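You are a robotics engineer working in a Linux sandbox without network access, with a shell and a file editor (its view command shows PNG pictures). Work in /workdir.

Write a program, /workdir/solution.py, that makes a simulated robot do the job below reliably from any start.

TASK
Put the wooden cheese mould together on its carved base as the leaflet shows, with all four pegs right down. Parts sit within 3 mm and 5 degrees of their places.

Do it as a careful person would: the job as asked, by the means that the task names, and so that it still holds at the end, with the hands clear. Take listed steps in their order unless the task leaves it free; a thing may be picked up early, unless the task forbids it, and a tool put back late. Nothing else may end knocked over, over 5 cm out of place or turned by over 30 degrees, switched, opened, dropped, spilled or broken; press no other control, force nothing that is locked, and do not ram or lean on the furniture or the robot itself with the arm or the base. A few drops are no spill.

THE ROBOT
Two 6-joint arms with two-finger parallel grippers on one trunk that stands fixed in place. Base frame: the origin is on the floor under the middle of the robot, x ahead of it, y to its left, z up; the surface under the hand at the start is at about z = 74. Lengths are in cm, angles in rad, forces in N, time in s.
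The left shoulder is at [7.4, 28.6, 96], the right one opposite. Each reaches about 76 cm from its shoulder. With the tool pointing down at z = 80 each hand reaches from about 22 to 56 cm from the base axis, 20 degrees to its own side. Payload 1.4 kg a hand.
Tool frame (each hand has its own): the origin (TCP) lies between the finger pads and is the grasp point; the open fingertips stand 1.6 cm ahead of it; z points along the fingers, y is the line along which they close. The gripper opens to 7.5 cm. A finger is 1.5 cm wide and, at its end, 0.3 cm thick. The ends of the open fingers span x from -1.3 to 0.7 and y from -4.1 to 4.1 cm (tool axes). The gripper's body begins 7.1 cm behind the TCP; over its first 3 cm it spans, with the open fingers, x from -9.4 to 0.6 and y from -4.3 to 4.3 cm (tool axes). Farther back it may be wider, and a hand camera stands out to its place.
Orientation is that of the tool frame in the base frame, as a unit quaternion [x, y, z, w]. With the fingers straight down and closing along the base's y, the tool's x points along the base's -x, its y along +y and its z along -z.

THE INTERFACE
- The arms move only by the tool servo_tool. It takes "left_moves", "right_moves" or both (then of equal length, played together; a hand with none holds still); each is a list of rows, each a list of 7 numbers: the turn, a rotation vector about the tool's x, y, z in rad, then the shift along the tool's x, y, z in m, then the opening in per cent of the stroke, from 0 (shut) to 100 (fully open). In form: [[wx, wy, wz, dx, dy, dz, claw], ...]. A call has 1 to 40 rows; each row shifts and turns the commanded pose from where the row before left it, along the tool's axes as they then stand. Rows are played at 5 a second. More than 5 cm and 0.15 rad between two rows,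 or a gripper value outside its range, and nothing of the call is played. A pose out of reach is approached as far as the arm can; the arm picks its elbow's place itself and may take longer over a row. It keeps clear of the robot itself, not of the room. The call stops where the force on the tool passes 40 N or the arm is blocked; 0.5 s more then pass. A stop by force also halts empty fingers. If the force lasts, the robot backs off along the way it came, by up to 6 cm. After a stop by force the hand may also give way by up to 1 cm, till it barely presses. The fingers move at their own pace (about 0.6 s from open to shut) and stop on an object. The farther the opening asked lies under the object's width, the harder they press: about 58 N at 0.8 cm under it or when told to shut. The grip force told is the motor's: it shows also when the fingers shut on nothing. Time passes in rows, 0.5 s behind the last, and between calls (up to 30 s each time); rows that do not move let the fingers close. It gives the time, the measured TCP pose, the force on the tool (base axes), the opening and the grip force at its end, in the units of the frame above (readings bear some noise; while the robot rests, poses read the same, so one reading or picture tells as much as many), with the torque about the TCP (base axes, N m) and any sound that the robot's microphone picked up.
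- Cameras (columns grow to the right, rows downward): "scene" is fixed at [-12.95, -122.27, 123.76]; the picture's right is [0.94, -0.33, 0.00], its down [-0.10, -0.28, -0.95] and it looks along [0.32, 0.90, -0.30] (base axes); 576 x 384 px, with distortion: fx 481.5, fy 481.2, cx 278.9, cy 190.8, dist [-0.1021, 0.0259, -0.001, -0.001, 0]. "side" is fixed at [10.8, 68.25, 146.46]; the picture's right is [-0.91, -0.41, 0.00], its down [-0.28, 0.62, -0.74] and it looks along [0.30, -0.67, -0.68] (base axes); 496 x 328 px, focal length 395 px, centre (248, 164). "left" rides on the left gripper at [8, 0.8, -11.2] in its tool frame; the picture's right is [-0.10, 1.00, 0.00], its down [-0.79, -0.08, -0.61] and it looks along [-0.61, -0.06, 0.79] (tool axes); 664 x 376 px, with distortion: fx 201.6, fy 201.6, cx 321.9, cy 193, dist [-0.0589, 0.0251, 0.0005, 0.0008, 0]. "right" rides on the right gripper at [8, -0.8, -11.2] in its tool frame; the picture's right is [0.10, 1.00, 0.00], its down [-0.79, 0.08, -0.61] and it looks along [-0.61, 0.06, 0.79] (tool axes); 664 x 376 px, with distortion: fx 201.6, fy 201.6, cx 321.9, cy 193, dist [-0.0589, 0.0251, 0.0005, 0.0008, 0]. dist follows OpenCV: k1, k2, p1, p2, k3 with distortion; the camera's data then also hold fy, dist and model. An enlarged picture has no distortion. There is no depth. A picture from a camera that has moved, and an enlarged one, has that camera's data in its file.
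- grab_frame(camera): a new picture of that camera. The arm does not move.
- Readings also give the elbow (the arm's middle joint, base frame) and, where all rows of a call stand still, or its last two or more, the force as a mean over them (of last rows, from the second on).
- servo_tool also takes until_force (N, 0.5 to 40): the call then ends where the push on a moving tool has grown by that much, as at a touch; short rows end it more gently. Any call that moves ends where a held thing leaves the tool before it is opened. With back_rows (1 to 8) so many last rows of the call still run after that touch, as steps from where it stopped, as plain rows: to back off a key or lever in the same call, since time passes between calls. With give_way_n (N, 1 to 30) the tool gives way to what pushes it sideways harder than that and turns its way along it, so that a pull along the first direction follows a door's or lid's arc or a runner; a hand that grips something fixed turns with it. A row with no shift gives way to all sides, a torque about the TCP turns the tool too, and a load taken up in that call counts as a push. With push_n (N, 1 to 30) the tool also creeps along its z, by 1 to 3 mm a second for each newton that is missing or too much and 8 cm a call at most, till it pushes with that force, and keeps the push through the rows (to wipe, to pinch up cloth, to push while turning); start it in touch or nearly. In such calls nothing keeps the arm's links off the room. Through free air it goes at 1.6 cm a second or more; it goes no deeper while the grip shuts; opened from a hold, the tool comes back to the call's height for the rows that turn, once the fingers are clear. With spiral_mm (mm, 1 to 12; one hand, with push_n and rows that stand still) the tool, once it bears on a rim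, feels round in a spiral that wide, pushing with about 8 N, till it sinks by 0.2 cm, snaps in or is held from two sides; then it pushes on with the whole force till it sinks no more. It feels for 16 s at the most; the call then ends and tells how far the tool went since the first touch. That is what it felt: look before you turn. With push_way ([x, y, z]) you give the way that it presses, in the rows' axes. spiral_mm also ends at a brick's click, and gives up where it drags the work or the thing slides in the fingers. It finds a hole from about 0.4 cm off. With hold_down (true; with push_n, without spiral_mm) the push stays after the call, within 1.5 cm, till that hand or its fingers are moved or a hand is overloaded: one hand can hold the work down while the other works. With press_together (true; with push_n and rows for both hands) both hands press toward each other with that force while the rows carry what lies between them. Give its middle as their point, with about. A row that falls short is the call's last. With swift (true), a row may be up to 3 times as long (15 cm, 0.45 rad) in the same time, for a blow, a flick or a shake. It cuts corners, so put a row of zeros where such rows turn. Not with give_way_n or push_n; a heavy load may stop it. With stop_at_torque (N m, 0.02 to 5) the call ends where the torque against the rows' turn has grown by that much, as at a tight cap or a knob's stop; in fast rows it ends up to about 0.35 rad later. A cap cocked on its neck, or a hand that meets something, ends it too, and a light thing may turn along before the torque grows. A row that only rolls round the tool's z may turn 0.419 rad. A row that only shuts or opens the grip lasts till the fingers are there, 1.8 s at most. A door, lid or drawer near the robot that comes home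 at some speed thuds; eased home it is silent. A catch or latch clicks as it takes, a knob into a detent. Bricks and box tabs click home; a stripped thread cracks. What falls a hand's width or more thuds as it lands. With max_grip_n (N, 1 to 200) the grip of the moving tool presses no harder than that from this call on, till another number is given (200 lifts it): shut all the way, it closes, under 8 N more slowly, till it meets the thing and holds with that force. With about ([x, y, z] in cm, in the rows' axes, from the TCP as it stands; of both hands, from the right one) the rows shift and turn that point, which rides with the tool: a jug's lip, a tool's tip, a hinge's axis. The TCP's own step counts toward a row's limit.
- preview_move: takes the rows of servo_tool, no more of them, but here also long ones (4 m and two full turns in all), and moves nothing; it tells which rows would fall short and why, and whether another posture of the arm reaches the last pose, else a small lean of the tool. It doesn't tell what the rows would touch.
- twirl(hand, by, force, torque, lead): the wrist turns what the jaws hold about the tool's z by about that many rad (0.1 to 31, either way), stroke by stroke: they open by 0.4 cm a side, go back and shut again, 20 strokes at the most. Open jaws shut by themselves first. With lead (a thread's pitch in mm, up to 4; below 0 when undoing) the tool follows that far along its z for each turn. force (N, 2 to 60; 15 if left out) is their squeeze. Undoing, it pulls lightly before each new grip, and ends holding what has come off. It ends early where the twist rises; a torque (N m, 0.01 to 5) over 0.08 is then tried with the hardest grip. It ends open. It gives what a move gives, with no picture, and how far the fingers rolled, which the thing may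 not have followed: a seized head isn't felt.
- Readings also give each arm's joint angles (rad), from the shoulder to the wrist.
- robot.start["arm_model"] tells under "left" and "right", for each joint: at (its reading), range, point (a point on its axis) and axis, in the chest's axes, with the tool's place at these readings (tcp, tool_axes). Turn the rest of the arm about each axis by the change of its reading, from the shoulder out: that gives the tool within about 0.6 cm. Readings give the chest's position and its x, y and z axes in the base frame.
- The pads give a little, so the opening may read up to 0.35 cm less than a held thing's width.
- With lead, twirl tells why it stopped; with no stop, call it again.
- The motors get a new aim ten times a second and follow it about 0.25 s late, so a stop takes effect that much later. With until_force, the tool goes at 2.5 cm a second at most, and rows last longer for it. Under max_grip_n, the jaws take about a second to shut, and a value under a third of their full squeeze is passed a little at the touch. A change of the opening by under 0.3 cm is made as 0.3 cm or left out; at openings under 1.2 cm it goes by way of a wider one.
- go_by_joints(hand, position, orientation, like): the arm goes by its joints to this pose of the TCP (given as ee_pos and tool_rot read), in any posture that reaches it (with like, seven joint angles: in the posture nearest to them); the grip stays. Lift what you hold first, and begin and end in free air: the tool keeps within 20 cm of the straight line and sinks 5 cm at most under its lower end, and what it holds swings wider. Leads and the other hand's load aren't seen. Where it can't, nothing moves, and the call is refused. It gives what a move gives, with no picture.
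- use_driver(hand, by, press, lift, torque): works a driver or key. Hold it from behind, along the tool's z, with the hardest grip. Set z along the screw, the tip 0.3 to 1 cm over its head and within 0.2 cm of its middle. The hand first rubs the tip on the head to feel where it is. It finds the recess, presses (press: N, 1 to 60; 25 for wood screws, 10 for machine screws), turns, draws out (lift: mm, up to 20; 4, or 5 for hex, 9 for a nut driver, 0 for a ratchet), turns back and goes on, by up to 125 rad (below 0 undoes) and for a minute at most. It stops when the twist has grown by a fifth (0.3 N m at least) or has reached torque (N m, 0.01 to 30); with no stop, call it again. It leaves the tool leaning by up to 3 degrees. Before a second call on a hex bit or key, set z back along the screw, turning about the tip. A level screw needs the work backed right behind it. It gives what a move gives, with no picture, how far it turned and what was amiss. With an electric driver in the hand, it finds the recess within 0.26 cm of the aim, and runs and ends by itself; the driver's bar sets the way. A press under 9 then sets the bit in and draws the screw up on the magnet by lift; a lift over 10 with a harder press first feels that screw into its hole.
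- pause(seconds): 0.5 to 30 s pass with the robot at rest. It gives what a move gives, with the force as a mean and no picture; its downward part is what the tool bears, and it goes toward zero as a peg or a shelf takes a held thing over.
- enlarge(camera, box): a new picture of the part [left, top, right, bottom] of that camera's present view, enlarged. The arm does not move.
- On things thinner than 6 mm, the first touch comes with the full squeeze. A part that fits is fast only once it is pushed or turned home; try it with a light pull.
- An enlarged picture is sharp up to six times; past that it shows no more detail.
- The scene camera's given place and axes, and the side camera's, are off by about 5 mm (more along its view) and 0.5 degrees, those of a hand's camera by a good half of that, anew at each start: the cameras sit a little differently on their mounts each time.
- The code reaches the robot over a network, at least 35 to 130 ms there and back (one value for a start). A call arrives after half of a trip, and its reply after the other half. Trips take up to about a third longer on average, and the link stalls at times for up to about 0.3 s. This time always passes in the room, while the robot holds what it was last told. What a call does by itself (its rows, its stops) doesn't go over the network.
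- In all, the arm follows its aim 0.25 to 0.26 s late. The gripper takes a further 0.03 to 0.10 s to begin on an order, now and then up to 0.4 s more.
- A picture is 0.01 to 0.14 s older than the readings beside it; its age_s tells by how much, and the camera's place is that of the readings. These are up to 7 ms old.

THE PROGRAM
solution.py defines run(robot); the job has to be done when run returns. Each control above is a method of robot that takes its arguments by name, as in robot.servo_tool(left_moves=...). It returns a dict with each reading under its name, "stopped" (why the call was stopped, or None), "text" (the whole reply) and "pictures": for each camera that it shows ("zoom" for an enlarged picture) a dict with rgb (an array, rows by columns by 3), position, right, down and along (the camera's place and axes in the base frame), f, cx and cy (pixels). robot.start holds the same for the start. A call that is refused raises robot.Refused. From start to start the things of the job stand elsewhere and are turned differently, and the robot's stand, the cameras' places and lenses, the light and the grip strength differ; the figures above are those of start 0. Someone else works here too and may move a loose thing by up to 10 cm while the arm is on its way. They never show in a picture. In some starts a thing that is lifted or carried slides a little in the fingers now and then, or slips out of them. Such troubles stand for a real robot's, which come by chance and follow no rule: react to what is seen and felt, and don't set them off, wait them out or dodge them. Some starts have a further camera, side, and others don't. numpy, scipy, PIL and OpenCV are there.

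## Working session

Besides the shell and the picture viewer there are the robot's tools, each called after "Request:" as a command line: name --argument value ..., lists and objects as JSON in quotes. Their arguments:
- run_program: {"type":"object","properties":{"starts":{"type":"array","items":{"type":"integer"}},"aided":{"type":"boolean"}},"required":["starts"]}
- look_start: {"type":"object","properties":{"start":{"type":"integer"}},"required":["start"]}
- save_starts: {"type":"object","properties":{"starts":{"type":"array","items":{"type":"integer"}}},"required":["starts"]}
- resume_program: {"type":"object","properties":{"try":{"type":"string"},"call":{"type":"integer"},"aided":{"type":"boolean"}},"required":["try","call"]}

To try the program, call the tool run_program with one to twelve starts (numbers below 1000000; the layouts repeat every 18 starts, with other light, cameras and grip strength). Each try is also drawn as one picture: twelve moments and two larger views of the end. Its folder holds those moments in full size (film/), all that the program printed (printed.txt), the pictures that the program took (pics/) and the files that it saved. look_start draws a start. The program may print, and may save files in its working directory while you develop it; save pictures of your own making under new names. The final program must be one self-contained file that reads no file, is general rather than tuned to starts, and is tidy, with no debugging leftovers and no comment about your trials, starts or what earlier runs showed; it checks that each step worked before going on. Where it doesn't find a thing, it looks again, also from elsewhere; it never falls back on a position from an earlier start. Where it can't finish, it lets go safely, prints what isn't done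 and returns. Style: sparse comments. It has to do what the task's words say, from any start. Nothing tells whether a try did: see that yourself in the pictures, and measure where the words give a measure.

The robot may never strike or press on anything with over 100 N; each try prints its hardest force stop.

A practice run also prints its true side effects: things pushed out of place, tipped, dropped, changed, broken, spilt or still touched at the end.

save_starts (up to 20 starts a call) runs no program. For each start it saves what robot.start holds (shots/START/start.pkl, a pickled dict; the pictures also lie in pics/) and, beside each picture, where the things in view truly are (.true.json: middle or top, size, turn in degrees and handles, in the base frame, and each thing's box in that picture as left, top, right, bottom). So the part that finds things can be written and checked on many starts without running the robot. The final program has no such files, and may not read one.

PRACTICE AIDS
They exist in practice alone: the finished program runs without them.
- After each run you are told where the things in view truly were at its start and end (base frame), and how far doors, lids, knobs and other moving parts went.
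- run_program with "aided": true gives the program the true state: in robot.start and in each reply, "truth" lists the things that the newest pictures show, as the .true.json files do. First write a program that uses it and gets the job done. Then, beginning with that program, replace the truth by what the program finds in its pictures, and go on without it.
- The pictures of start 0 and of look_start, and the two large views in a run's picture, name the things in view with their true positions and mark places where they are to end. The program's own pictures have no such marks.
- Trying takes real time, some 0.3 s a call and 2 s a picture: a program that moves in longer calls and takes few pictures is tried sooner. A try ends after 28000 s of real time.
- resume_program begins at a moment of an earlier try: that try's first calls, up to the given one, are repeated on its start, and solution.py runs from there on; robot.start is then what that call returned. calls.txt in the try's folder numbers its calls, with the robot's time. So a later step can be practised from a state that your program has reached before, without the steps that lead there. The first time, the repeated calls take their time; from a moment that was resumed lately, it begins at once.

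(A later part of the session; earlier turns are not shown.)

```bash
cd /workdir && cat src/f_find.py && cat src/b_shapes.py
```

```text
# ---------------------------------------------------------------- finding things

ON_SIDE = shift(0, WALL_H / 2, THICK / 2) @ turn(x=np.pi / 2)
RESTS = {BASE: [np.eye(4)], BLOCK: [np.eye(4)], TENON: [np.eye(4), ON_SIDE], SLOTTED: [np.eye(4), ON_SIDE],
         PEG: [shift(-3.5, 0, 0.29) @ turn(y=84 * DEG)]}
# For the left hand: x, y, z, heading and tilt.
LOOKOUTS = [(41, 22, 100.5, 0, 7), (26, 22, 100.5, 0, 2), (38, 34, 99.5, -70, 0), (36, 6, 99, 0, 8), (36, 42, 100.5, 20, 5),
            (47, 12, 96, -20, 12), (27, 12, 97, -40, -4)]


def shades(view):
    return np.dstack([tint(view.soft), np.log(view.soft.mean(2) + 12)])


def table_shade(view, C):
    uv = view.project(apply(inv(C), box(np.arange(28, 62, 2), np.arange(-50, 51, 2), (TABLE_Z,))))
    return np.median(sample(shades(view), uv[view.inside(uv)][None])[0], axis=0)


def colours(view, C, grey, hiders):
    """Each pixel's colour; BLACK where the hiders are."""
    shade = shades(view) - grey
    colour = np.linalg.norm(shade[:, :, None, :2] - TINT[:BLACK], axis=3).argmin(2)
    colour[(colour == PALE) & (shade[..., 2] < -0.55)] = GREY
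    w, h = view.size // 4
    rays = view.rays(box(range(w), range(h), (0,))[:, :2] * 4 + 1.5)
    hidden = cast(rays, hiders, seen_from(C, hiders), 0.3)[1].reshape(w, h).T >= 0
    return np.where(cv2.resize(hidden.astype(np.uint8), colour.shape[::-1]), BLACK, colour)


def patches(colour, kinds):
    return cv2.morphologyEx(np.isin(colour, kinds).astype(np.uint8), cv2.MORPH_OPEN, np.ones((3, 3), np.uint8))


@functools.lru_cache(None)
def probes(shape):
    """Points spread over a shape's edges."""
    ends = np.vstack([s.pts[s.edges[:, :2]] for s in shape.solids])
    pts = np.vstack([ends[:, 0] + t * (ends[:, 1] - ends[:, 0]) for t in np.linspace(0, 1, 9)])
    chosen = [pts[0]]
    for _ in range(40):
        chosen.append(pts[np.linalg.norm(pts[:, None] - chosen, axis=2).min(1).argmax()])
    return np.array(chosen)


def candidates(view, C, colour, spots, thing, rest):
    """Poses over the spots in which a thing that rests so would fill a patch of its colour, and their misfit."""
    shape = thing.shape
    mask = patches(colour, (PALE, BROWN) if shape is BLOCK else shape.colour)
    inward = cv2.distanceTransform(mask, cv2.DIST_L2, 3) - cv2.distanceTransform(1 - mask, cv2.DIST_L2, 3)
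    hidden = patches(colour, (BLACK, PALE, BROWN) if shape is BASE else BLACK)

    def depths(pts):
        X = apply(inv(C), pts)
        uv = view.project(X)
        return sample(inward, uv) * X[..., 2] / view.f, (sample(hidden, uv) > 0) | ~view.inside(uv)

    pts = apply(rest, probes(shape))
    depth, unseen = depths(spots[:, None] + pts.mean(0))
    spots = spots[(depth[:, 0] > -0.5) | unseen[:, 0] & (shape is BASE)]
    if not len(spots):
        return
    yaws = yaw_of(thing.T) + np.arange(-90, 270 if shape is PEG else 90, 7.5) * DEG
    misfit = []
    for yaw in yaws:
        depth, unseen = depths(spots[:, None] + apply(turn(z=yaw), pts))
        outside = np.where(unseen, 0.35, np.clip(-depth, 0, 1.5)).mean(1)
        rim = np.sort(np.where(unseen, 1.0, np.clip(depth, 0, 2)), axis=1)[:, :len(pts) // 2].mean(1)
        misfit.append(outside + 0.4 * rim)
    misfit, best = np.min(misfit, axis=0), np.argmin(misfit, axis=0)
    for _ in range(3):
        k = misfit.argmin()
        if misfit[k] < (0.5 if shape is BASE else 0.3):
            yield misfit[k], flat(*spots[k], yaws[best[k]]) @ rest
        misfit[np.linalg.norm(spots - spots[k], axis=1) < 7] = 9


class Finder(Bench):
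    @contextlib.contextmanager
    def supposing(self, family, T):
        """Tries a lost family at T; it stays there if it is taken off the lost list meanwhile."""
        poses, move = [t.T for t in family], T @ inv(family[0].T)
        for t in family:
            t.T = move @ t.T
        self.things += family
        yield family[0]
        if family in self.lost:
            del self.things[-len(family):]
            for t, before in zip(family, poses):
                t.T = before

    def offers(self, arm, view, grey, spots):
        """Misfit, lost family and pose for the patches over these spots."""
        hiders = gripper_items(arm.mount, arm.gap) + [Item(t.shape, t.T) for t in self.things if t is not self.base]
        colour = colours(view, arm.camera, grey, hiders)
        if self.base in self.things:
            spots = spots + BASE_H * UP * (distance(spots[:, None] + UP, [self.base]) < 0)[:, None]
        for family in {f[0].shape: f for f in self.lost}.values():
            free = np.ones(len(spots), bool)
            for t in self.things:
                if not t.on and t is not self.base and t is not arm.held and PEG not in (t.shape, family[0].shape):
                    free &= np.linalg.norm(spots[:, :2] - t.middle[:2], axis=1) > (10 if t.shape is family[0].shape else 4.5)
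            for rest in RESTS[family[0].shape] if free.any() else ():
                for misfit, T in candidates(view, arm.camera, colour, spots[free], family[0], rest):
                    yield misfit, family, T

    def identify(self, arm, grey, pts):
        """Zooms in on these points, and tells whether a lost thing was found there."""
        view, near = arm.picture(around(pts, 3.5)), np.arange(-4, 4.1, 0.5)
        fits = []
        for _, family, T in list(self.offers(arm, view, grey, box(pts[:, 0].mean() + near, pts[:, 1].mean() + near, (TABLE_Z,)))):
            with self.supposing(family, T) as root:
                fits.append((self.match(arm, view, next(self.guesses(arm, view, root, 2)), root, 3)[0], family, T))
        share, family, T = max(fits, key=lambda f: f[0], default=(0, None, None))
        if share > 0.65:
            with self.supposing(family, T) as root:
                if self.look(arm, view, root, 3, 0.8):
                    self.lost.remove(family)
                    return True
        return False

    def sees(self, arm, view, thing):
        return thing in self.things and view.inside(view.project(apply(inv(arm.camera), thing.pts))).mean() > 0.8

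    def try_holes(self, arm, family, root, seats):
        """Looks whether a lost peg stands in one of these holes."""
        view, peg = self.close_up(arm, root, 4), family[0]
        for seat in seats:
            if family in self.lost and self.vacant(root, seat):
                peg.on, peg.seat = root, seat
                with self.supposing(family, root.T @ seat @ shift(z=1)):
                    if self.look(arm, view, root, 2) and peg.share > 0.75:
                        self.lost.remove(family)
                    else:
                        peg.on = None

    def search(self, arm):
        """Goes through the patches of wood in the hand's view, the likeliest first."""
        view, tried, misses = arm.picture(), [], 0
        grey = table_shade(view, arm.camera)
        if self.sees(arm, view, self.base):
            self.look(arm, self.close_up(arm, self.base, 4), self.base, 4, 0.75)
        spots = box(np.arange(14, 70), np.arange(-60, 61), (TABLE_Z,))
        spots = spots[np.linalg.norm(spots[:, :2] - arm.camera[:2, 3], axis=1) < 36]
        while self.lost and misses < 3:
            offers = [(misfit - 0.25 * (family[0] is self.base), apply(T, family[0].shape.pts))
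                      for misfit, family, T in self.offers(arm, view, grey, spots)]
            offers = [(misfit, pts) for misfit, pts in offers
                      if all(np.linalg.norm(apply(arm.T, p) - pts.mean(0)) > 5 for p in tried)]
            if not offers:
                break
            pts = min(offers, key=lambda offer: offer[0])[1]
            tried.append(apply(inv(arm.T), pts.mean(0)))
            misses += not self.identify(arm, grey, pts)
        for root, seats in ((self.block, BLOCK_SEATS), (self.base, SEATS[PEG])):
            for family in [f for f in self.lost if f[0].shape is PEG and self.sees(arm, view, root)]:
                self.try_holes(arm, family, root, seats)

    def survey(self):
        """Finds anew everything that is not in a hand."""
        held = [arm.held for arm in self.arms if arm.held]
        self.lost += [self.family(t) for t in self.things if not t.on and t not in held]
        self.things = held
        for (x, y, z, heading, tilt), arm in itertools.product(LOOKOUTS, self.arms):
            if not self.lost and all(arm.calibrated for arm in self.arms):
                break
            with contextlib.suppress(Trouble):
                self.go(arm, flat(x, y * arm.side, z, heading * arm.side * DEG) @ DOWN @ turn(y=-tilt * DEG))
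            if not arm.calibrated and not arm.held:
                self.calibrate(arm)
            self.search(arm)
        if self.lost:
            raise Trouble('not found: ' + ', '.join(family[0].name for family in self.lost))


# ---------------------------------------------------------------- shapes (cm)

TABLE_Z = 74.0
DECK, BASE_H = 1.4, 2.0
WALL_H, THICK = 6.0, 1.6
SEAT = 5.82
HOLE_X, TENON_TOP = 7.2, 4.1
PEG_LEN, PEG_SHAFT = 7.0, 5.2
BLOCK_SEATS = [shift(x, 0, 0.5) for x in (-6, -2, 2, 6)]

GREY, PALE, ORANGE, BROWN, BLACK = range(5)
TINT = np.array([[0.0, 0.0], [0.16, 0.42], [0.5, 0.6], [0.5, 0.28], [0.03, 0.03]])
SHADE = np.array([0.3, 0.0, 0.3, 1.1, 1.1])


class Solid:
    """A convex piece: its planes, and its edges with the two planes that meet in each."""

    def __init__(self, pts):
        self.pts = np.asarray(pts, float)
        hull = ConvexHull(self.pts)
        _, first, face = np.unique(hull.equations.round(4) + 0.0, axis=0, return_index=True, return_inverse=True)
        face = face.ravel()
        self.planes = hull.equations[first]
        self.edges = np.array([[*np.delete(tri, k), face[i], face[j]]
                               for i, tri in enumerate(hull.simplices)
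                               for k, j in enumerate(hull.neighbors[i]) if j > i and face[i] != face[j]])


class Shape:
    """Convex pieces, and marks on them: segments (from, to) that are dark to their left, or thin dark lines."""

    def __init__(self, colour, pieces, marks=(), lines=()):
        self.colour = colour
        self.solids = [Solid(p) for p in pieces]
        self.marks = np.array(marks, float).reshape(-1, 2, 3)
        self.lines = np.array(lines, float).reshape(-1, 2, 3)
        self.pts = np.vstack([s.pts for s in self.solids])
        self.middle = (self.pts.min(0) + self.pts.max(0)) / 2


def box(xs, ys, zs):
    return np.array([[x, y, z] for x in xs for y in ys for z in zs], float)


def bevelled(xs, ys, zs, c):
    pts = box(xs, ys, zs)
    return np.vstack([pts - c * np.sign(pts - pts.mean(0)) * (1 - axis) for axis in np.eye(3)])


def ring(r, z, x=0.0, n=20):
    a = np.arange(n) * 2 * np.pi / n
    return np.c_[x + r * np.cos(a), r * np.sin(a), np.full(n, z)]


def loop(pts):
    return list(zip(pts, np.roll(pts, -1, axis=0)))


def base_shape():
    pieces = [bevelled((-11.5, 11.5), (-9, 9), (0, DECK), 0.13)]
    pieces += [bevelled((-4.92, 4.92), ys, (1, BASE_H), 0.07).clip((-9, -9, DECK)) for ys in ((-4.92, 4.92), (6.72, 7.42), (-6.72, -7.42))]
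    petal = np.array([[0.34, 0, 0], [1.98, -0.6, 0], [3.95, 0, 0], [1.98, 0.6, 0]]) + BASE_H * UP
    star = [e for k in range(8) for e in loop(apply(turn(z=k * np.pi / 4), petal))]
    frame = loop(np.array([[1, 1, 0], [-1, 1, 0], [-1, -1, 0], [1, -1, 0]]) * 4.27 + BASE_H * UP)
    return Shape(ORANGE, pieces, star, frame)


def tenon_shape():
    pieces, holes = [box((-5, 5), (-0.8, 0.8), (0, WALL_H))], []
    for s in (-1, 1):
        pieces.append(np.vstack([box((s * 5, s * 8.6), (-0.8, 0.8), (1.9, TENON_TOP)), box((s * 9,), (-0.58, 0.58), (2.12, 3.88))]))
        holes += loop(ring(0.41, TENON_TOP, s * HOLE_X))
    return Shape(PALE, pieces, holes)


def slotted_shape():
    y, z = (-0.8, 0.8), (1.75, 4.25)
    pieces = [box((-8.6, 8.6), y, (0, z[0])), box((-8.6, 8.6), y, (z[1], WALL_H)), box((-4.92, 4.92), y, z)]
    return Shape(PALE, pieces + [box((s * 6.72, s * 8.6), y, z) for s in (-1, 1)])


def peg_shape():
    head = [ring(0.84, PEG_SHAFT)] + [ring(0.62 + 0.22 * np.cos(a), PEG_LEN - 0.22 + 0.22 * np.sin(a)) for a in np.arange(5) * np.pi / 8]
    return Shape(BROWN, [np.vstack([ring(0.2, 0), ring(0.35, 0.55), ring(0.35, PEG_SHAFT)]), np.vstack(head)])


def block_shape():
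    return Shape(PALE, [box((-8, 8), (-1.8, 1.8), (0, 3.2))], [e for T in BLOCK_SEATS for e in loop(ring(0.41, 3.2, T[0, 3]))])


# A finger in the tool frame: height behind the TCP, back edge, thickness.
FINGER = np.array([[-1.42, -0.44, 0.24], [-0.8, -1.06, 0.36], [0.8, -2.3, 0.61], [1.6, -2.81, 0.81], [3.2, -5.0, 1.46],
                   [4.7, -9.5, 1.95], [6.4, -9.5, 2.2]])


def finger_shape(side):
    cuts = [box((0.62, back), (0, side * thick), (-h,)) for h, back, thick in FINGER]
    return Shape(BLACK, [np.vstack(pair) for pair in zip(cuts, cuts[1:])])


BASE, TENON, SLOTTED, PEG, BLOCK = base_shape(), tenon_shape(), slotted_shape(), peg_shape(), block_shape()
FINGERS = {s: finger_shape(s) for s in (-1, 1)}
PALM = Shape(BLACK, [box((-9.5, 0.8), (-4.4, 4.4), (-9.2, -6.2)), box((-7.4, -1.4), (-3, 3), (-20, -9.2))])
STAND = Shape(BLACK, [box((-20, 16.4), (-41.5, 41.5), (79, 86))])
COLUMN = Shape(BLACK, [box((-6.3, 6.3), (-6.3, 6.3), (86, 106))])
NAMES = {BASE: 'base', TENON: 'tenon wall', SLOTTED: 'slotted wall', PEG: 'peg', BLOCK: 'peg block'}


class Thing:
    """A thing on the table or, with `on` and `seat` (a pose in that one's frame), on another thing."""

    def __init__(self, shape, T, on=None, seat=None):
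        self.shape, self.name, self.T, self.on, self.seat = shape, NAMES.get(shape), T, on, seat
        self.share, self.mends = np.nan, 0

    @property
    def middle(self):
        return apply(self.T, self.shape.middle)

    @property
    def pts(self):
        return apply(self.T, self.shape.pts)

    @property
    def stray(self):
        """Shift and turn from its seat."""
        T = inv(self.on.T @ self.seat) @ self.T
        return np.r_[T[:3, 3], rotv(T)]


def around(pts, margin):
    return (pts[:, None] + box((-margin, margin), (-margin, margin), (-margin / 2, margin / 2))).reshape(-1, 3)


def gripper_points(gap):
    h = np.array([-1.42, -0.4, 0.8, 2, 3.2, 4.7, 6.4])
    back, thick = np.interp(h, FINGER[:, 0], FINGER[:, 1]), np.interp(h, FINGER[:, 0], FINGER[:, 2])
    fingers = [np.c_[0.62 + (back - 0.62) * u, s * (gap / 2 + thick), -h] for u in (0, 0.5, 1) for s in (-1, 1)]
    return np.vstack(fingers + [box((-9.5, -4.4, 0.8), (-4.4, 0, 4.4), (-6.2,)), box((7.3, 10), (-2, 0, 2), (-10.6, -12.5))])


def distance(pts, things):
    """The least distance from each set of points to the things' bounding boxes."""
    least = np.full(pts.shape[:-2], 99.0)
    for t in things:
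        local = apply(inv(t.T), pts)
        d = np.maximum(t.shape.pts.min(0) - local, local - t.shape.pts.max(0))
        least = np.minimum(least, (np.linalg.norm(np.maximum(d, 0), axis=-1) + np.minimum(d.max(-1), 0)).min(-1))
    return least


def clearance(tools, gap, things):
    return distance(gripper_points(gap) @ tools[..., :3, :3].swapaxes(-1, -2) + tools[..., None, :3, 3], things)


ROBOT = [Thing(STAND, np.eye(4)), Thing(COLUMN, shift(6, 30)), Thing(COLUMN, shift(6, -30))]
```

```bash
cd /workdir && cat exp/devlog.py exp/e12.py mk.sh lg.sh mkres.py && ls runs | tail -20
```

```text
import pickle,time,builtins,traceback,copy,base64
np.set_printoptions(precision=2,suppress=True,linewidth=200,floatmode='fixed')
LOG=open('log.txt','w')
class S: ident=0;n=0;calls=0;t=0;pic=0;truth=None;last=None;call0=0
def log(*a): print(f'[{S.calls} {S.t:.0f}s]',*a,file=LOG,flush=True)
def six(T): return np.r_[T[:3,3],rotv(T)/DEG]
def six_flat(T):
    y=yaw_of(T);return np.r_[T[:3,3],rotv(turn(z=-y)@T)[:2]/DEG,y/DEG]
def draw(view,C,items):
    im=view.rgb.copy()
    X,own,uv,n,kind,step,dark,w=outline(view,items,seen_from(C,items))
    if len(X)<1: return im
    off,suit=edge_candidates(view,uv,n,kind,step,dark,4)
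    good=(suit*(np.abs(off)<1.6)).max(1)>0.15
    for p,g in zip(uv,good): cv2.circle(im,tuple(np.round(p*8).astype(int)),7,(0,255,0) if g else (255,0,255),-1,cv2.LINE_AA,3)
    return im
class Spy:
    def __init__(s,robot): s._r=robot;s.start=robot.start;s.Refused=robot.Refused
    def __getattr__(s,k):
        f=getattr(s._r,k)
        def g(**kw):
            r=f(**kw);S.calls+=1;S.t=r.get('t',S.t);S.reply=r
            if r.get('truth'): S.truth=r['truth'];S.all.update({(t['name'],tuple(t['centre'])):t for t in r['truth']})
            odd=[l for l in r.get('text','').splitlines() if not l.startswith(('t:','left_','right_','chest','truth')) and k not in ('enlarge','grab_frame')]
            if odd: log('TEXT',k,' | '.join(odd)[:420])
            return r
        return g
def wrapm(cls,name,after=None,before=None):
    if not hasattr(cls,name): return
    f=getattr(cls,name)
    def g(self,*a,**k):
        if before: before(self,*a,**k)
        r=f(self,*a,**k)
        if after: after(self,r,*a,**k)
        return r
    setattr(cls,name,g)
def dump(job):
    al=sum(job.lost,job.things);ix={t:i for i,t in enumerate(al)}
    return dict(things=[(t.name,t.T,ix.get(t.on),t.seat,t.mends) for t in al],lost=[[ix[t] for t in f] for f in job.lost],n=len(job.things),calls=S.calls,
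        arms=[{**{k:copy.deepcopy(v) for k,v in vars(a).items() if k not in ('robot','lens','held')},'held':ix.get(a.held)} for a in job.arms])
def restore(job,st):
    sh={v:k for k,v in NAMES.items()}
    al=[Thing(sh[n],T,None,seat) for n,T,on,seat,m in st['things']]
    for t,(n,T,on,seat,m) in zip(al,st['things']): t.on=None if on is None else al[on];t.mends=m
    job.things=al[:st['n']];job.lost=[[al[i] for i in f] for f in st['lost']]
    job.base,job.block=[next(t for t in al if t.shape is s) for s in (BASE,BLOCK)]
    for a,d in zip(job.arms,st['arms']):
        vars(a).update(d);a.held=None if d['held'] is None else al[d['held']]
STATES=open('states.pkl','wb')
def keep(job,tag): pickle.dump((tag,dump(job)),STATES);STATES.flush()
def before_look(self,arm,view,anchor,*a,**k):
    S.ident=0;S.last=None;keep(self,('look',arm.name,self.things.index(anchor),a,'play' in k))
def after_match(self,r,arm,view,C,anchor,*a):
    if S.ident: log('      try',anchor.name,'lying' if anchor.T[2,2]<.5 else '','%.2f'%r[0],six_flat(anchor.T)[[0,1,5]])
    if S.last is None or r[0]>S.last[0]: S.last=(*r,view)
wrapm(Bench,'match',after_match)
def true_rel(anchor):
    tr=[t for t in S.truth or [] if t['name'] in SH]
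    b=[t for t in tr if SH[t['name']] is anchor.shape]
    if not b: return []
    B=tpose(min(b,key=lambda t:np.linalg.norm(t['centre'][:2]-anchor.T[:2,3])))
    if abs(wrap(yaw_of(B)-yaw_of(anchor.T)))>1.57: B=B@turn(z=np.pi)
    return [(SH[t['name']],apply(inv(B),t['centre']),t['tilt']) for t in tr]
def after_look(self,r,arm,view,anchor,*a,**k):
    share,C,items,view=S.last;S.pic+=1
    im=draw(view,C,items);cv2.putText(im,f'call {S.calls}',(5,370),0,.5,(255,255,0))
    cv2.imwrite(f'fit{S.calls:03d}.jpg',im[...,::-1],[1,88])
    e=arm.error
    log('look',arm.name,anchor.name,'%.2f'%share,six_flat(anchor.T)[[0,1,5]],'err',e[2:3],e[3:5]/DEG,'f',int(view.f),'' if r else 'FAILED','ASKEW' if 'play' in k else '')
    tr=true_rel(anchor)
    for t in self.things:
        if t is arm.held or (t.on is anchor and anchor.shape is BASE):
            T=inv(anchor.T)@t.T;mid=apply(T,(0,0,t.shape.pts[:,2].max()/2))
            c=[p for s,p,_ in tr if s is t.shape]
            d=min(c,key=lambda p:np.linalg.norm(p-mid))-mid if c else ''
            log('      ','HELD' if t is arm.held else '    ',t.name[:5],'%.2f'%t.share,six_flat(T),'true-est',d,*(('grip',six(inv(arm.grip))[:3]) if t is arm.held else ()))
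wrapm(Bench,'look',after_look,before_look)
wrapm(Bench,'calibrate',lambda self,r,arm:log('cal',arm.name,arm.mount[:3,3]))
def bs(self,*a,**k): S.n=S.calls
def af(self,r,goal,point=(0,0,0),*a,**k):
    if S.calls>S.n: m=offset(self.T@shift(*point),goal@shift(*point));log('   settle',r,S.calls-S.n,m[:3],m[3:]/DEG)
wrapm(Arm,'settle',af,bs)
def asl(self,r,*g,**k): m=offset(self.T,g[-1]);log('   slide miss',m[:3],m[3:]/DEG,'F',S.reply[self.name+'_force'])
wrapm(Arm,'slide',asl)
def bsk(self,*d): S.T0=self.T
wrapm(Arm,'sink',lambda self,r,d:log('   sink %.2f'%d,offset(S.T0,self.T)[:3],'F',S.reply[self.name+'_force']),bsk)
wrapm(Arm,'press',lambda self,r,g,f:log('   press',f,'moved',offset(S.T0@self.grip,self.load)[:3],'F',S.reply[self.name+'_force']),bsk)
wrapm(Arm,'set_claw',lambda self,r,w,**k:log('   claw',w,self.gap))
def bmove(self,part,seat,risk,arm,way,hold,spin):
    keep(self,('move',));log('MOVE',part.name,part.T[:2,3],'seat',seat[:2,3],'risk %.1f'%risk,arm.name,'skew %.0f'%(np.arccos(min(way[2,2],1))/DEG),'hold',hold[:3,3],'tilt %.0f'%(np.arcsin(hold[0,2])/DEG),'yaw %.0f'%(yaw_of(self.base.T@seat@spin)/DEG))
wrapm(Job,'move',None,bmove)
wrapm(Job,'draw_base',None,lambda self,path,side,hold:log('DRAW',offset(self.base.T,path[-1]),side,six(hold)))
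for _n in ('put_tenon','put_slotted','put_peg','push_home','let_go','gauge','drive','right_tenon','inspect','survey','search','back_off','caught','set_down'):
    wrapm(Job,_n,None,lambda self,*a,_n=_n,**k:(keep(self,(_n,)),log('>>',_n)))
def tpose(t):
    return flat(t['centre'][0],t['centre'][1],t['foot_top_z'][0],(t['yaw']+(90 if t['name']=='slotted wall' else 0))*DEG)
SH={'carved mould base':BASE,'tenon wall':TENON,'slotted wall':SLOTTED,'mould peg':PEG,'peg block':BLOCK}
def bid(self,arm,grey,pts): S.ident=1;log('identify',pts.mean(0));keep(self,('identify',arm.name,grey,pts))
def aid(self,r,*a): S.ident=0
wrapm(Job,'identify',aid,bid)
def asur(self,r):
    tr=[t for t in S.all.values() if t['name'] in SH]
    for t in self.things:
        c=[u for u in tr if SH[u['name']] is t.shape]
        if not t.on and c:
            u=min(c,key=lambda u:np.linalg.norm(u['centre']-t.middle));log('FOUND',t.name,t.middle,'true-est',u['centre']-t.middle,'yaw %.0f'%(wrap(yaw_of(tpose(u))-yaw_of(t.T),np.pi)/DEG))
    S.all={}
wrapm(Job,'survey',asur)
wrapm(Job,'mend',None,lambda self,p:(keep(self,('mend',)),log('MEND',p.name,p.seat[:2,3],'%.2f'%self.fault(p)),S.notes.append('mend '+p.name[:5])))
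wrapm(Job,'inspect',lambda self,r:log('faults',[t.name[0]+'%.1f'%self.fault(t) for t in self.things if t.on is self.base]))
_ti=Trouble.__init__
def ti(self,*a): _ti(self,*a);log('TROUBLE',*a)
Trouble.__init__=ti
S.all={};S.notes=[]
def fresh_start(robot):
    pics={};tr={}
    for c in ('scene','left','right'):
        r=robot.grab_frame(camera=c);pics.update(r['pictures'])
        for t in r.get('truth') or []: tr[(t['name'],tuple(t['centre']))]=t
    st=dict(robot.pause(seconds=0.5));st['pictures']=pics;st['truth']=list(tr.values())
    robot.start=st
def verdict(job):
    tr={}
    for c in ('scene','left','right'):
        for t in job.arms[0].robot.grab_frame(camera=c).get('truth') or []: tr[(t['name'],tuple(t['centre']))]=t
    S.truth=list(tr.values());o=[]
    for s,p,tilt in true_rel(job.base):
        if s in SEATS: o.append('%s%.2f'%(NAMES[s][0],min(np.linalg.norm(apply(T,(0,0,s.pts[:,2].max()/2))-p) for T in SEATS[s])))
    return ' '.join(sorted(o))
PLAYS=open('plays.pkl','wb')
_play=Arm.play
def play(self,qs):
    q0,c0,st=self.q.copy(),joints(self.side,self.command)[0],self.stick.copy()
    fr=[f.name for f in traceback.extract_stack()[-9:-1] if f.name!='g']
    try: _play(self,qs)
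    finally: pickle.dump((S.calls,self.name,fr,q0,c0,np.array(qs),self.q.copy(),st,S.reply[self.name+'_force'],self.held and self.held.name),PLAYS);PLAYS.flush()
Arm.play=play
def resumed(robot,blob):
    spy=Spy(robot);fresh_start(spy);job=Job(spy);restore(job,pickle.loads(base64.b64decode(blob)));return job
def run(robot):
    job=Job(Spy(robot))
    undone=job.work()
    job.clear()
    print(undone,S.notes,S.calls,verdict(job))
#!/bin/bash
cd /workdir; cat src/*.py "$@" > solution.py; python3 -c "import ast;ast.parse(open('solution.py').read())"
#!/bin/bash
# lg.sh run from to [grep -v pattern]
awk -v a=$2 -v b=$3 '{n=substr($1,2)+0; if(n>=a&&n<=b) print}' runs/$1/log.txt | grep -v "${4:-zzzz}" | sed -E 's/^\[([0-9]+) [0-9]+s\]/\1/; s/ +/ /g; s/\[ /[/g; s/true-est/d/; s/-0\.00/0/g; s/0\.00/0/g' | cut -c1-${W:-135}
# mkres.py run call tag 'code'
import pickle,sys,base64,os
f=open(f'runs/{sys.argv[1]}/states.pkl','rb')
while True:
    tag,st=pickle.load(f)
    if st['calls']==int(sys.argv[2]) and tag[0]==sys.argv[3]: break
open('exp/res.py','w').write('BLOB=%r\ndef run(robot):\n    job=resumed(robot,BLOB)\n'%base64.b64encode(pickle.dumps(st)).decode()+''.join('    '+l+'\n' for l in sys.argv[4].split('\n')))
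os.system('./mk.sh exp/devlog.py exp/res.py')
036_start20
036_start26
036_start29
037_start26
038_start26
039_start36
039_start37
039_start38
039_start39
039_start40
039_start41
039_start42
039_start43
039_start44
039_start45
039_start46
039_start47
040_start46
041_start46
042_start46
```

```bash
cd /workdir && grep -E "MOVE|MEND|TROUBLE|faults|STOP|SHORT|caught|survey|FOUND|DRAW" runs/039_start41/log.txt | cut -c1-170 | head -90
```

```text
[0 0s] >> survey
[24 42s] FOUND slotted wall [45.06 16.12 77.00] true-est [ 0.14  0.78 -0.00] yaw 3
[24 42s] FOUND base [ 50.74 -11.31  75.00] true-est [ 0.36 -1.39 -0.00] yaw -3
[24 42s] FOUND slotted wall [ 49.75 -36.17  77.00] true-est [-0.75 -0.23  0.00] yaw -3
[24 42s] FOUND tenon wall [ 50.30 -28.22  77.00] true-est [-0.30 -0.38  0.00] yaw -3
[24 42s] FOUND tenon wall [30.41 12.79 77.00] true-est [0.49 0.71 0.00] yaw 2
[24 42s] FOUND peg block [ 27.25 -15.96  75.60] true-est [ 0.55 -0.04  0.00] yaw -3
[24 42s] MOVE tenon wall [ 50.30 -28.22] seat [0.00 5.82] risk 5.4 right skew 0 hold [-1.90  0.00  4.87] tilt 35 yaw 93
[70 116s] faults ['t0.4']
[70 116s] MOVE tenon wall [30.41 12.79] seat [ 0.00 -5.82] risk 0.2 right skew 0 hold [-1.62  0.00  4.99] tilt 10 yaw 93
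[107 177s] faults ['t0.4', 't0.5']
[107 177s] MOVE slotted wall [45.06 16.12] seat [-5.80  0.00] risk 1.6 left skew 0 hold [-1.90  0.00  4.87] tilt 35 yaw 3
[162 266s] faults ['s0.4', 't1.2', 't0.9']
[162 266s] MEND tenon wall [0.00 5.82] 1.23
[180 296s] faults ['s0.7', 't0.2', 't0.8']
[180 296s] MOVE slotted wall [ 49.75 -36.17] seat [5.80 0.00] risk 0.0 right skew 0 hold [-0.06  0.00  5.00] tilt 5 yaw 4
[188 311s] STOPPED stopped in row 7 (right hand): the held thing left the tool; the commanded pose is now the measured one | t: 311.2 left_ee_pos: [24.09, 43.98, 98.47] l
[188 311s] TROUBLE a slotted wall slipped out of the right hand
[192 318s] >> survey
[213 355s] FOUND slotted wall [ 49.66 -36.25  77.00] true-est [-0.56 -0.15 -0.00] yaw -3
[213 355s] FOUND base [ 50.66 -11.46  73.66] true-est [ 0.24 -1.24  1.34] yaw -3
[213 355s] FOUND peg block [ 27.28 -16.02  75.60] true-est [0.52 0.02 0.00] yaw -3
[215 360s] faults ['s0.6', 't0.2', 't0.8']
[215 360s] MOVE slotted wall [ 49.66 -36.25] seat [5.80 0.00] risk 0.0 right skew 0 hold [-0.06  0.00  5.00] tilt 5 yaw 3
[254 420s] faults ['s0.1', 's0.7', 't0.1', 't0.3']
[254 420s] MOVE peg [ 27.91 -17.92] seat [-7.20  5.82] risk 1.7 right skew 0 hold [-0.35  0.00  6.96] tilt 30 yaw 4
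[263 440s] STOPPED stopped in row 13 (right hand): the held thing left the tool; the commanded pose is now the measured one | t: 439.5 left_ee_pos: [24.01, 43.9, 98.42] l
[263 440s] TROUBLE a peg slipped out of the right hand
[266 443s] >> survey
[347 646s] FOUND base [50.19  0.80 73.67] true-est [  0.61 -13.50   1.33] yaw -4
[347 646s] FOUND peg block [ 26.48 -17.48  75.60] true-est [ 1.32  1.48 -0.00] yaw 1
[347 646s] FOUND peg [ 29.15 -27.85  74.66] true-est [-0.55 -0.35  0.04] yaw -8
[351 658s] TROUBLE the base is not where it was
[354 666s] >> survey
[430 806s] FOUND peg block [ 26.54 -17.42  75.60] true-est [ 1.56  1.42 -0.00] yaw 2
[430 806s] FOUND base [ 50.95 -11.53  73.67] true-est [-0.15 -1.17  1.33] yaw -3
[430 806s] FOUND peg [ 29.35 -28.00  74.66] true-est [-0.75 -0.20  0.04] yaw -8
[432 811s] faults ['s0.1', 's0.6', 't0.1', 't0.4']
[432 811s] MOVE peg [ 26.96 -30.52] seat [-7.20 -5.82] risk 52.8 left skew 0 hold [-0.40  0.00  6.92] tilt 35 yaw -87
[437 826s] TROUBLE the peg is not where it was
[440 832s] >> survey
[519 1018s] FOUND base [48.96 -0.78 73.66] true-est [  1.84 -11.92   1.34] yaw -11
[519 1018s] FOUND peg block [ 26.58 -17.46  75.60] true-est [ 1.52  1.46 -0.00] yaw 2
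[519 1018s] FOUND peg [ 29.23 -27.56  74.66] true-est [-0.63 -0.64  0.04] yaw -7
[523 1030s] TROUBLE the base is not where it was
[526 1037s] >> survey
[605 1220s] FOUND base [52.82  0.94 73.66] true-est [ -2.02 -13.74   1.34] yaw -11
[605 1220s] FOUND peg block [ 26.51 -17.47  75.60] true-est [ 1.59  1.47 -0.00] yaw 2
[605 1220s] FOUND peg [ 29.41 -27.72  74.66] true-est [-0.81 -0.48  0.04] yaw -7
[608 1226s] TROUBLE the base is not where it was
[611 1233s] >> survey
[689 1376s] TROUBLE not found: slotted wall
[691 1381s] >> survey
[769 1524s] TROUBLE not found: slotted wall
```

```bash
cd /workdir && ls runs/039_start41 | grep -v fit | head; ls runs/039_start41/film; cat src/c_fit.py
```

```text
calls.txt
film
film.png
log.txt
pics
printed.txt
solution.py
states.pkl
00_0s.png
01_50s.png
02_92s.png
03_148s.png
04_240s.png
05_380s.png
06_534s.png
07_742s.png
08_921s.png
09_1139s.png
10_1336s.png
11_1534s.png


# ---------------------------------------------------------------- fitting shapes to pictures

class View:
    """An undistorted picture with its camera."""

    def __init__(self, pic):
        R = np.array([pic['right'], pic['down'], pic['along']], float).T
        u, _, vt = np.linalg.svd(R)
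        self.C = pose(u @ vt, pic['position'])
        self.f, self.c = float(pic['f']), np.array([pic['cx'], pic['cy']], float)
        rgb = np.ascontiguousarray(pic['rgb'][..., :3])
        self.size = np.array(rgb.shape[1::-1])
        self.K = np.array([[self.f, 0, self.c[0]], [0, pic.get('fy', self.f), self.c[1]], [0, 0, 1]])
        self.dist = np.array(pic.get('dist', np.zeros(5)), float)
        if self.dist.any():
            ideal = np.array([[self.f, 0, self.c[0]], [0, self.f, self.c[1]], [0, 0, 1]])
            maps = cv2.initUndistortRectifyMap(self.K, self.dist, None, ideal, tuple(map(int, self.size)), cv2.CV_32FC1)
            rgb = cv2.remap(rgb, *maps, cv2.INTER_LINEAR, borderMode=cv2.BORDER_REPLICATE)
        self.rgb = rgb
        self.soft = cv2.GaussianBlur(rgb.astype(np.float32), (0, 0), 0.8)

    def project(self, X):
        return X[..., :2] / np.maximum(X[..., 2:], 0.5) * self.f + self.c

    def rays(self, uv):
        return np.concatenate([(uv - self.c) / self.f, np.ones(uv.shape[:-1] + (1,))], axis=-1)

    def inside(self, uv, margin=0):
        return ((uv > margin) & (uv < self.size - 1 - margin)).all(axis=-1)


def sample(image, uv):
    return cv2.remap(image, uv.astype(np.float32), None, cv2.INTER_LINEAR, borderMode=cv2.BORDER_REPLICATE)


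class Item:
    """A shape in a fit. Its pose is in the world, or in the camera if it rides along.
    slack (shift, turn; in its own axes, about pivot) is how far the fit may move it."""

    def __init__(self, shape, T, slack=0.0, rides=False, used=True, pivot=(0, 0, 0)):
        self.shape, self.T, self.rides, self.used = shape, T.copy(), rides, used
        self.slack = np.maximum(np.ones(6) * slack, 1e-4)
        self.pivot = shift(*pivot)
        self.seen = self.found = 0

    @property
    def share(self):
        return self.found / max(self.seen, 1)


def seen_from(C, items):
    return [item.T if item.rides else inv(C) @ item.T for item in items]


def tint(rgb):
    v = np.log(rgb + 6.0)
    return np.stack([v[..., 0] - v[..., 1], v[..., 1] - v[..., 2]], axis=-1)


def cast(rays, items, poses, grow=0.0):
    """Depth, item number and face normal of what each ray from the camera meets first."""
    depth, who, normal = np.full(len(rays), 1e3), np.full(len(rays), -1), np.zeros((len(rays), 3))
    unit = rays / np.linalg.norm(rays, axis=1, keepdims=True)
    for k, (item, T) in enumerate(zip(items, poses)):
        for solid in item.shape.solids:
            pts = apply(T, solid.pts)
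            mid = pts.mean(0)
            reach = np.linalg.norm(pts - mid, axis=1).max() + 2 * grow
            near = np.flatnonzero(mid @ mid - np.maximum(unit @ mid, 0) ** 2 < reach ** 2)
            if not len(near):
                continue
            n = solid.planes[:, :3] @ T[:3, :3].T
            slope = rays[near] @ n.T
            slope[np.abs(slope) < 1e-9] = 1e-9
            t = (n @ T[:3, 3] - solid.planes[:, 3] + grow) / slope
            entries = np.where(slope < 0, t, -1e9)
            enter, leave = entries.max(1), np.where(slope > 0, t, 1e9).min(1)
            hit = (enter < leave) & (enter > 0.5) & (enter < depth[near])
            i = near[hit]
            depth[i], who[i], normal[i] = enter[hit], k, n[entries.argmax(1)[hit]]
    return depth, who, normal


EDGE, MARK, LINE = range(3)


def segments(shape, eye):
    """The shape's segments that can show from eye (in its frame), and their kinds."""
    segs, kinds = [], []
    for solid in shape.solids:
        height = solid.planes[:, :3] @ eye + solid.planes[:, 3]
        a, b = solid.edges[:, 2], solid.edges[:, 3]
        sharp = (solid.planes[a, :3] * solid.planes[b, :3]).sum(1) < 0.55
        crease = sharp & (np.minimum(height[a], height[b]) > 0.12 * np.linalg.norm(eye - solid.pts.mean(0)))
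        segs.append(solid.pts[solid.edges[(height[a] * height[b] < 0) | crease, :2]])
        kinds += [EDGE] * len(segs[-1])
    for flat_segs, kind in ((shape.marks, MARK), (shape.lines, LINE)):
        segs.append(flat_segs[flat_segs[:, 0, 2] < eye[2] - 1])
        kinds += [kind] * len(segs[-1])
    return np.vstack(segs), np.array(kinds)


def outline(view, items, poses, pitch=6.0):
    """Points along the visible edges: place in their item, item, pixel, normal, kind, step in tint, weight."""
    parts = []
    for k, (item, T) in enumerate(zip(items, poses)):
        if not item.used:
            continue
        segs, kinds = segments(item.shape, inv(T)[:3, 3])
        ends = apply(T, segs)
        span = np.diff(view.project(ends), axis=1)[:, 0]
        length = np.linalg.norm(span, axis=1)
        count = np.where((ends[..., 2].min(1) > 1) & (length > 0.5), np.minimum(np.ceil(length / pitch), 150), 0).astype(int)
        i = np.repeat(np.arange(len(segs)), count)
        t = (np.arange(len(i)) - np.repeat(np.cumsum(count) - count, count) + 0.5) / count[i]
        X = segs[i, 0] + t[:, None] * (segs[i, 1] - segs[i, 0])
        n = span[i, ::-1] * (1, -1) / length[i, None]
        parts.append((X, np.full(len(i), k), apply(T, X), n, kinds[i], np.minimum(length[i] / count[i] / pitch, 1)))
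    X, own, Xc, n, kind, weight = map(np.concatenate, zip(*parts))
    uv = view.project(Xc)
    keep = view.inside(uv, 4)
    X, own, Xc, n, kind, weight, uv = (v[keep] for v in (X, own, Xc, n, kind, weight, uv))
    rays = view.rays(np.vstack([uv, uv - 1.5 * n, uv + 1.5 * n]))
    depth, who, normal = (v.reshape(3, len(uv), *v.shape[1:]) for v in cast(rays, items, poses))
    colour = np.array([item.shape.colour for item in items] + [GREY])[who]
    gap = ((rays.reshape(3, -1, 3)[2] * depth[2, :, None] - rays.reshape(3, -1, 3)[1] * depth[1, :, None]) * normal[1]).sum(1)
    smooth = ((normal[1] * normal[2]).sum(1) > 0.88) & (np.abs(gap) < 0.2) & (colour[1] == colour[2])
    keep = (depth[0] > Xc[:, 2] - 0.12) & ((who[1] == own) | (who[2] == own)) & ((kind != EDGE) | ~smooth)
    gripper = [k for k, item in enumerate(items) if item.shape.colour == BLACK]
    if gripper:
        hidden = cast(rays[:len(uv)], [items[k] for k in gripper], [poses[k] for k in gripper], 0.15)[0] < Xc[:, 2]
        keep &= ~hidden | np.isin(own, gripper)
    step = TINT[colour[2]] - TINT[colour[1]]
    dark = SHADE[colour[2]] - SHADE[colour[1]]
    return tuple(v[keep] for v in (X, own, uv, n, kind, step, dark, weight))


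def suits(rise, change, kind, step, dark):
    """How well (0 to 1) steps in brightness and tint suit each point of an outline."""
    size = np.linalg.norm(step, axis=1)[:, None]
    match = (change[..., 0] * step[:, :1] + change[..., 1] * step[:, 1:]) / np.maximum(size, 0.1) ** 2
    suit = np.where(size > 0.1, np.clip((match - 0.12) / 0.35, 0, 1), np.clip(5 * np.abs(rise) - 0.1, 0, 0.5))
    suit = np.maximum(suit, np.clip((-rise * dark[:, None] - 0.06) / 0.3, 0, 0.8) * ((match > -0.6) | (np.abs(dark) > 0.5)[:, None]))
    return np.where((kind == MARK)[:, None], np.clip((-rise - 0.03) / 0.12, 0, 1), suit)


def scan(view, items, poses, chosen, moves, reach):
    """How well the chosen items' edges lie within reach (pixels) of the picture's after each move (camera frame)."""
    X, own, _, n, kind, step, dark, weight = outline(view, items, poses, 9.0)
    keep = np.isin(own, chosen) & (kind != LINE)
    if keep.sum() < 6:
        return np.zeros(len(moves))
    X, own, n, kind, step, dark, weight = (v[keep] for v in (X, own, n, kind, step, dark, weight))
    Xc = np.einsum('nij,nj->ni', np.array(poses)[own], np.c_[X, np.ones(len(X))])
    uv = view.project((Xc @ moves[:, :3].reshape(-1, 4).T).reshape(len(X), -1, 3).astype(np.float32))
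    shade = cv2.GaussianBlur(np.dstack([np.log(view.soft.mean(2) + 12), tint(view.soft)]), (0, 0), reach / 2.5)
    change = sample(shade, uv + reach * n[:, None]) - sample(shade, uv - reach * n[:, None])
    suit = np.where(view.inside(uv), suits(0.7 * change[..., 0], 0.6 * change[..., 1:], kind, step, dark), 0.3)
    return weight @ suit / weight.sum()


def grid(*ranges):
    """Small moves (shift, turn) on a grid; each range is (axis, extent, step)."""
    axes = [np.zeros(1)] * 6
    for axis, extent, step in ranges:
        axes[axis] = np.arange(-(n := round(extent / step)), n + 1) * step
    v = np.stack(np.meshgrid(*axes), -1).reshape(-1, 6)
    moves = np.tile(np.eye(4), (len(v), 1, 1))
    moves[:, :3, :3], moves[:, :3, 3] = Rot.from_rotvec(v[:, 3:]).as_matrix(), v[:, :3]
    return moves


def edge_candidates(view, uv, n, kind, step, dark, window):
    """Offsets along each normal at which the picture has an edge, and how well each suits (0 to 1)."""
    s = np.arange(-window - 4, window + 5)
    line = uv[:, None] + s[None, :, None] * n[:, None]
    along = n[:, None, ::-1] * (1, -1)
    rgb = sum(sample(view.soft, line + k * along) for k in (-1.5, 0, 1.5)) / 3
    lum = np.log(rgb.mean(2) + 12)
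    slope = np.linalg.norm(rgb[:, 4:-2] - rgb[:, 2:-4], axis=2)
    trough = (lum[:, :-6] + lum[:, 6:]) / 2 - lum[:, 3:-3]
    peaks = np.where((kind == LINE)[:, None], trough, slope)
    a, b, c = peaks[:, :-2], peaks[:, 1:-1], peaks[:, 2:]
    offset = s[4:-4] + np.clip(0.5 * (a - c) / np.minimum(a - 2 * b + c, -1e-6), -0.5, 0.5)
    hue = tint(rgb)
    suit = suits(lum[:, 6:-2] - lum[:, 2:-6], hue[:, 7:-1] - hue[:, 1:-7], kind, step, dark)
    thin = np.minimum(lum[:, 1:-7], lum[:, 7:-1]) - lum[:, 4:-4]
    suit = np.where((kind == LINE)[:, None], np.clip((thin - 0.02) / 0.08, 0, 1), suit)
    strongest = cv2.dilate(b.astype(np.float32), np.ones((1, 7), np.uint8))
    suit = suit * ((b > a) & (b >= c)) * (b / np.maximum(strongest, 1e-6)) ** 2 * view.inside(line[:, 4:-4], 1)
    best = np.argsort(-suit, axis=1)[:, :6]
    return np.take_along_axis(offset, best, 1), np.take_along_axis(suit, best, 1)


def twist(v):
    return pose(rotm(v[3:]), v[:3])


def fit(view, C, items, slack, pivot, windows=(24, 12, 6, 4)):
    """Moves the camera C (by about slack, in the axes of the pose pivot) and the items till their edges
    lie on the picture's. Gives the camera's pose."""
    sigma = np.concatenate([np.maximum(np.ones(6) * slack, 1e-4)] + [item.slack for item in items])
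    x = np.zeros(len(sigma))
    rides = np.array([item.rides for item in items])
    eye = inv(C) @ pivot

    def frames():
        world = eye @ twist(x[:6])
        own = [(np.eye(4) if item.rides else world @ inv(pivot)) @ item.T @ item.pivot @ twist(x[6 * k + 6:6 * k + 12])
               for k, item in enumerate(items)]
        return world, own, [F @ inv(item.pivot) for F, item in zip(own, items)]

    own, weight, good = np.zeros(0, int), np.zeros(0), np.zeros(0)
    for window in windows:
        X, own, uv, n, kind, step, dark, weight = outline(view, items, frames()[2])
        good = np.zeros(len(X))
        if len(X) < 8:
            break
        offset, suit = edge_candidates(view, uv, n, kind, step, dark, window)
        goal = (uv * n).sum(1)[:, None] + offset
        for width in np.geomspace(window / 2.5, max(window / 8, 0.8), 6):
            world, pivots, poses = frames()
            P = np.array(poses)[own]
            Xc = np.einsum('nij,nj->ni', P[:, :3, :3], X) + P[:, :3, 3]
            miss = goal - (view.project(Xc) * n).sum(1)[:, None]
            w = suit * np.exp(-0.5 * (miss / width) ** 2)
            total = w.sum(1)
            r = (w * miss).sum(1) / (total + 1e-9)
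            w = weight * total / (total + 0.15) * np.maximum(suit.max(1), 0.2) / (2.0 * width) ** 2
            grad = np.c_[n, -(n * Xc[:, :2]).sum(1) / Xc[:, 2]] * view.f / Xc[:, 2:]
            J = np.zeros((len(X), len(x)))
            for k, (F, rows) in enumerate([(world, ~rides[own])] + [(F, own == k) for k, F in enumerate(pivots)]):
                lever = np.cross(Xc[rows] - F[:3, 3], grad[rows])
                J[rows, 6 * k:6 * k + 6] = np.c_[grad[rows] @ F[:3, :3], lever @ F[:3, :3]]
            H = (J.T * w) @ J + np.diag(sigma ** -2.0)
            x += np.linalg.solve(H, J.T @ (w * r) - x / sigma ** 2)
            good = (suit * (np.abs(miss) < 1.6)).max(1) > 0.15
        weight = weight * np.where((kind == EDGE) & ~step.any(1), 0.3, 1)
    for k, item in enumerate(items):
        item.T = item.T @ item.pivot @ twist(x[6 * k + 6:6 * k + 12]) @ inv(item.pivot)
        item.seen, item.found = weight[own == k].sum(), (weight * good)[own == k].sum()
    return pivot @ inv(eye @ twist(x[:6]))


def gripper_items(mount, gap, used=False):
    """The gripper as its own camera sees it; mount is the camera's pose in the tool."""
    T = inv(mount)
    return [Item(FINGERS[s], T @ shift(y=s * gap / 2), rides=True, used=used) for s in (-1, 1)] + [
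        Item(PALM, T, rides=True, used=False)]
```

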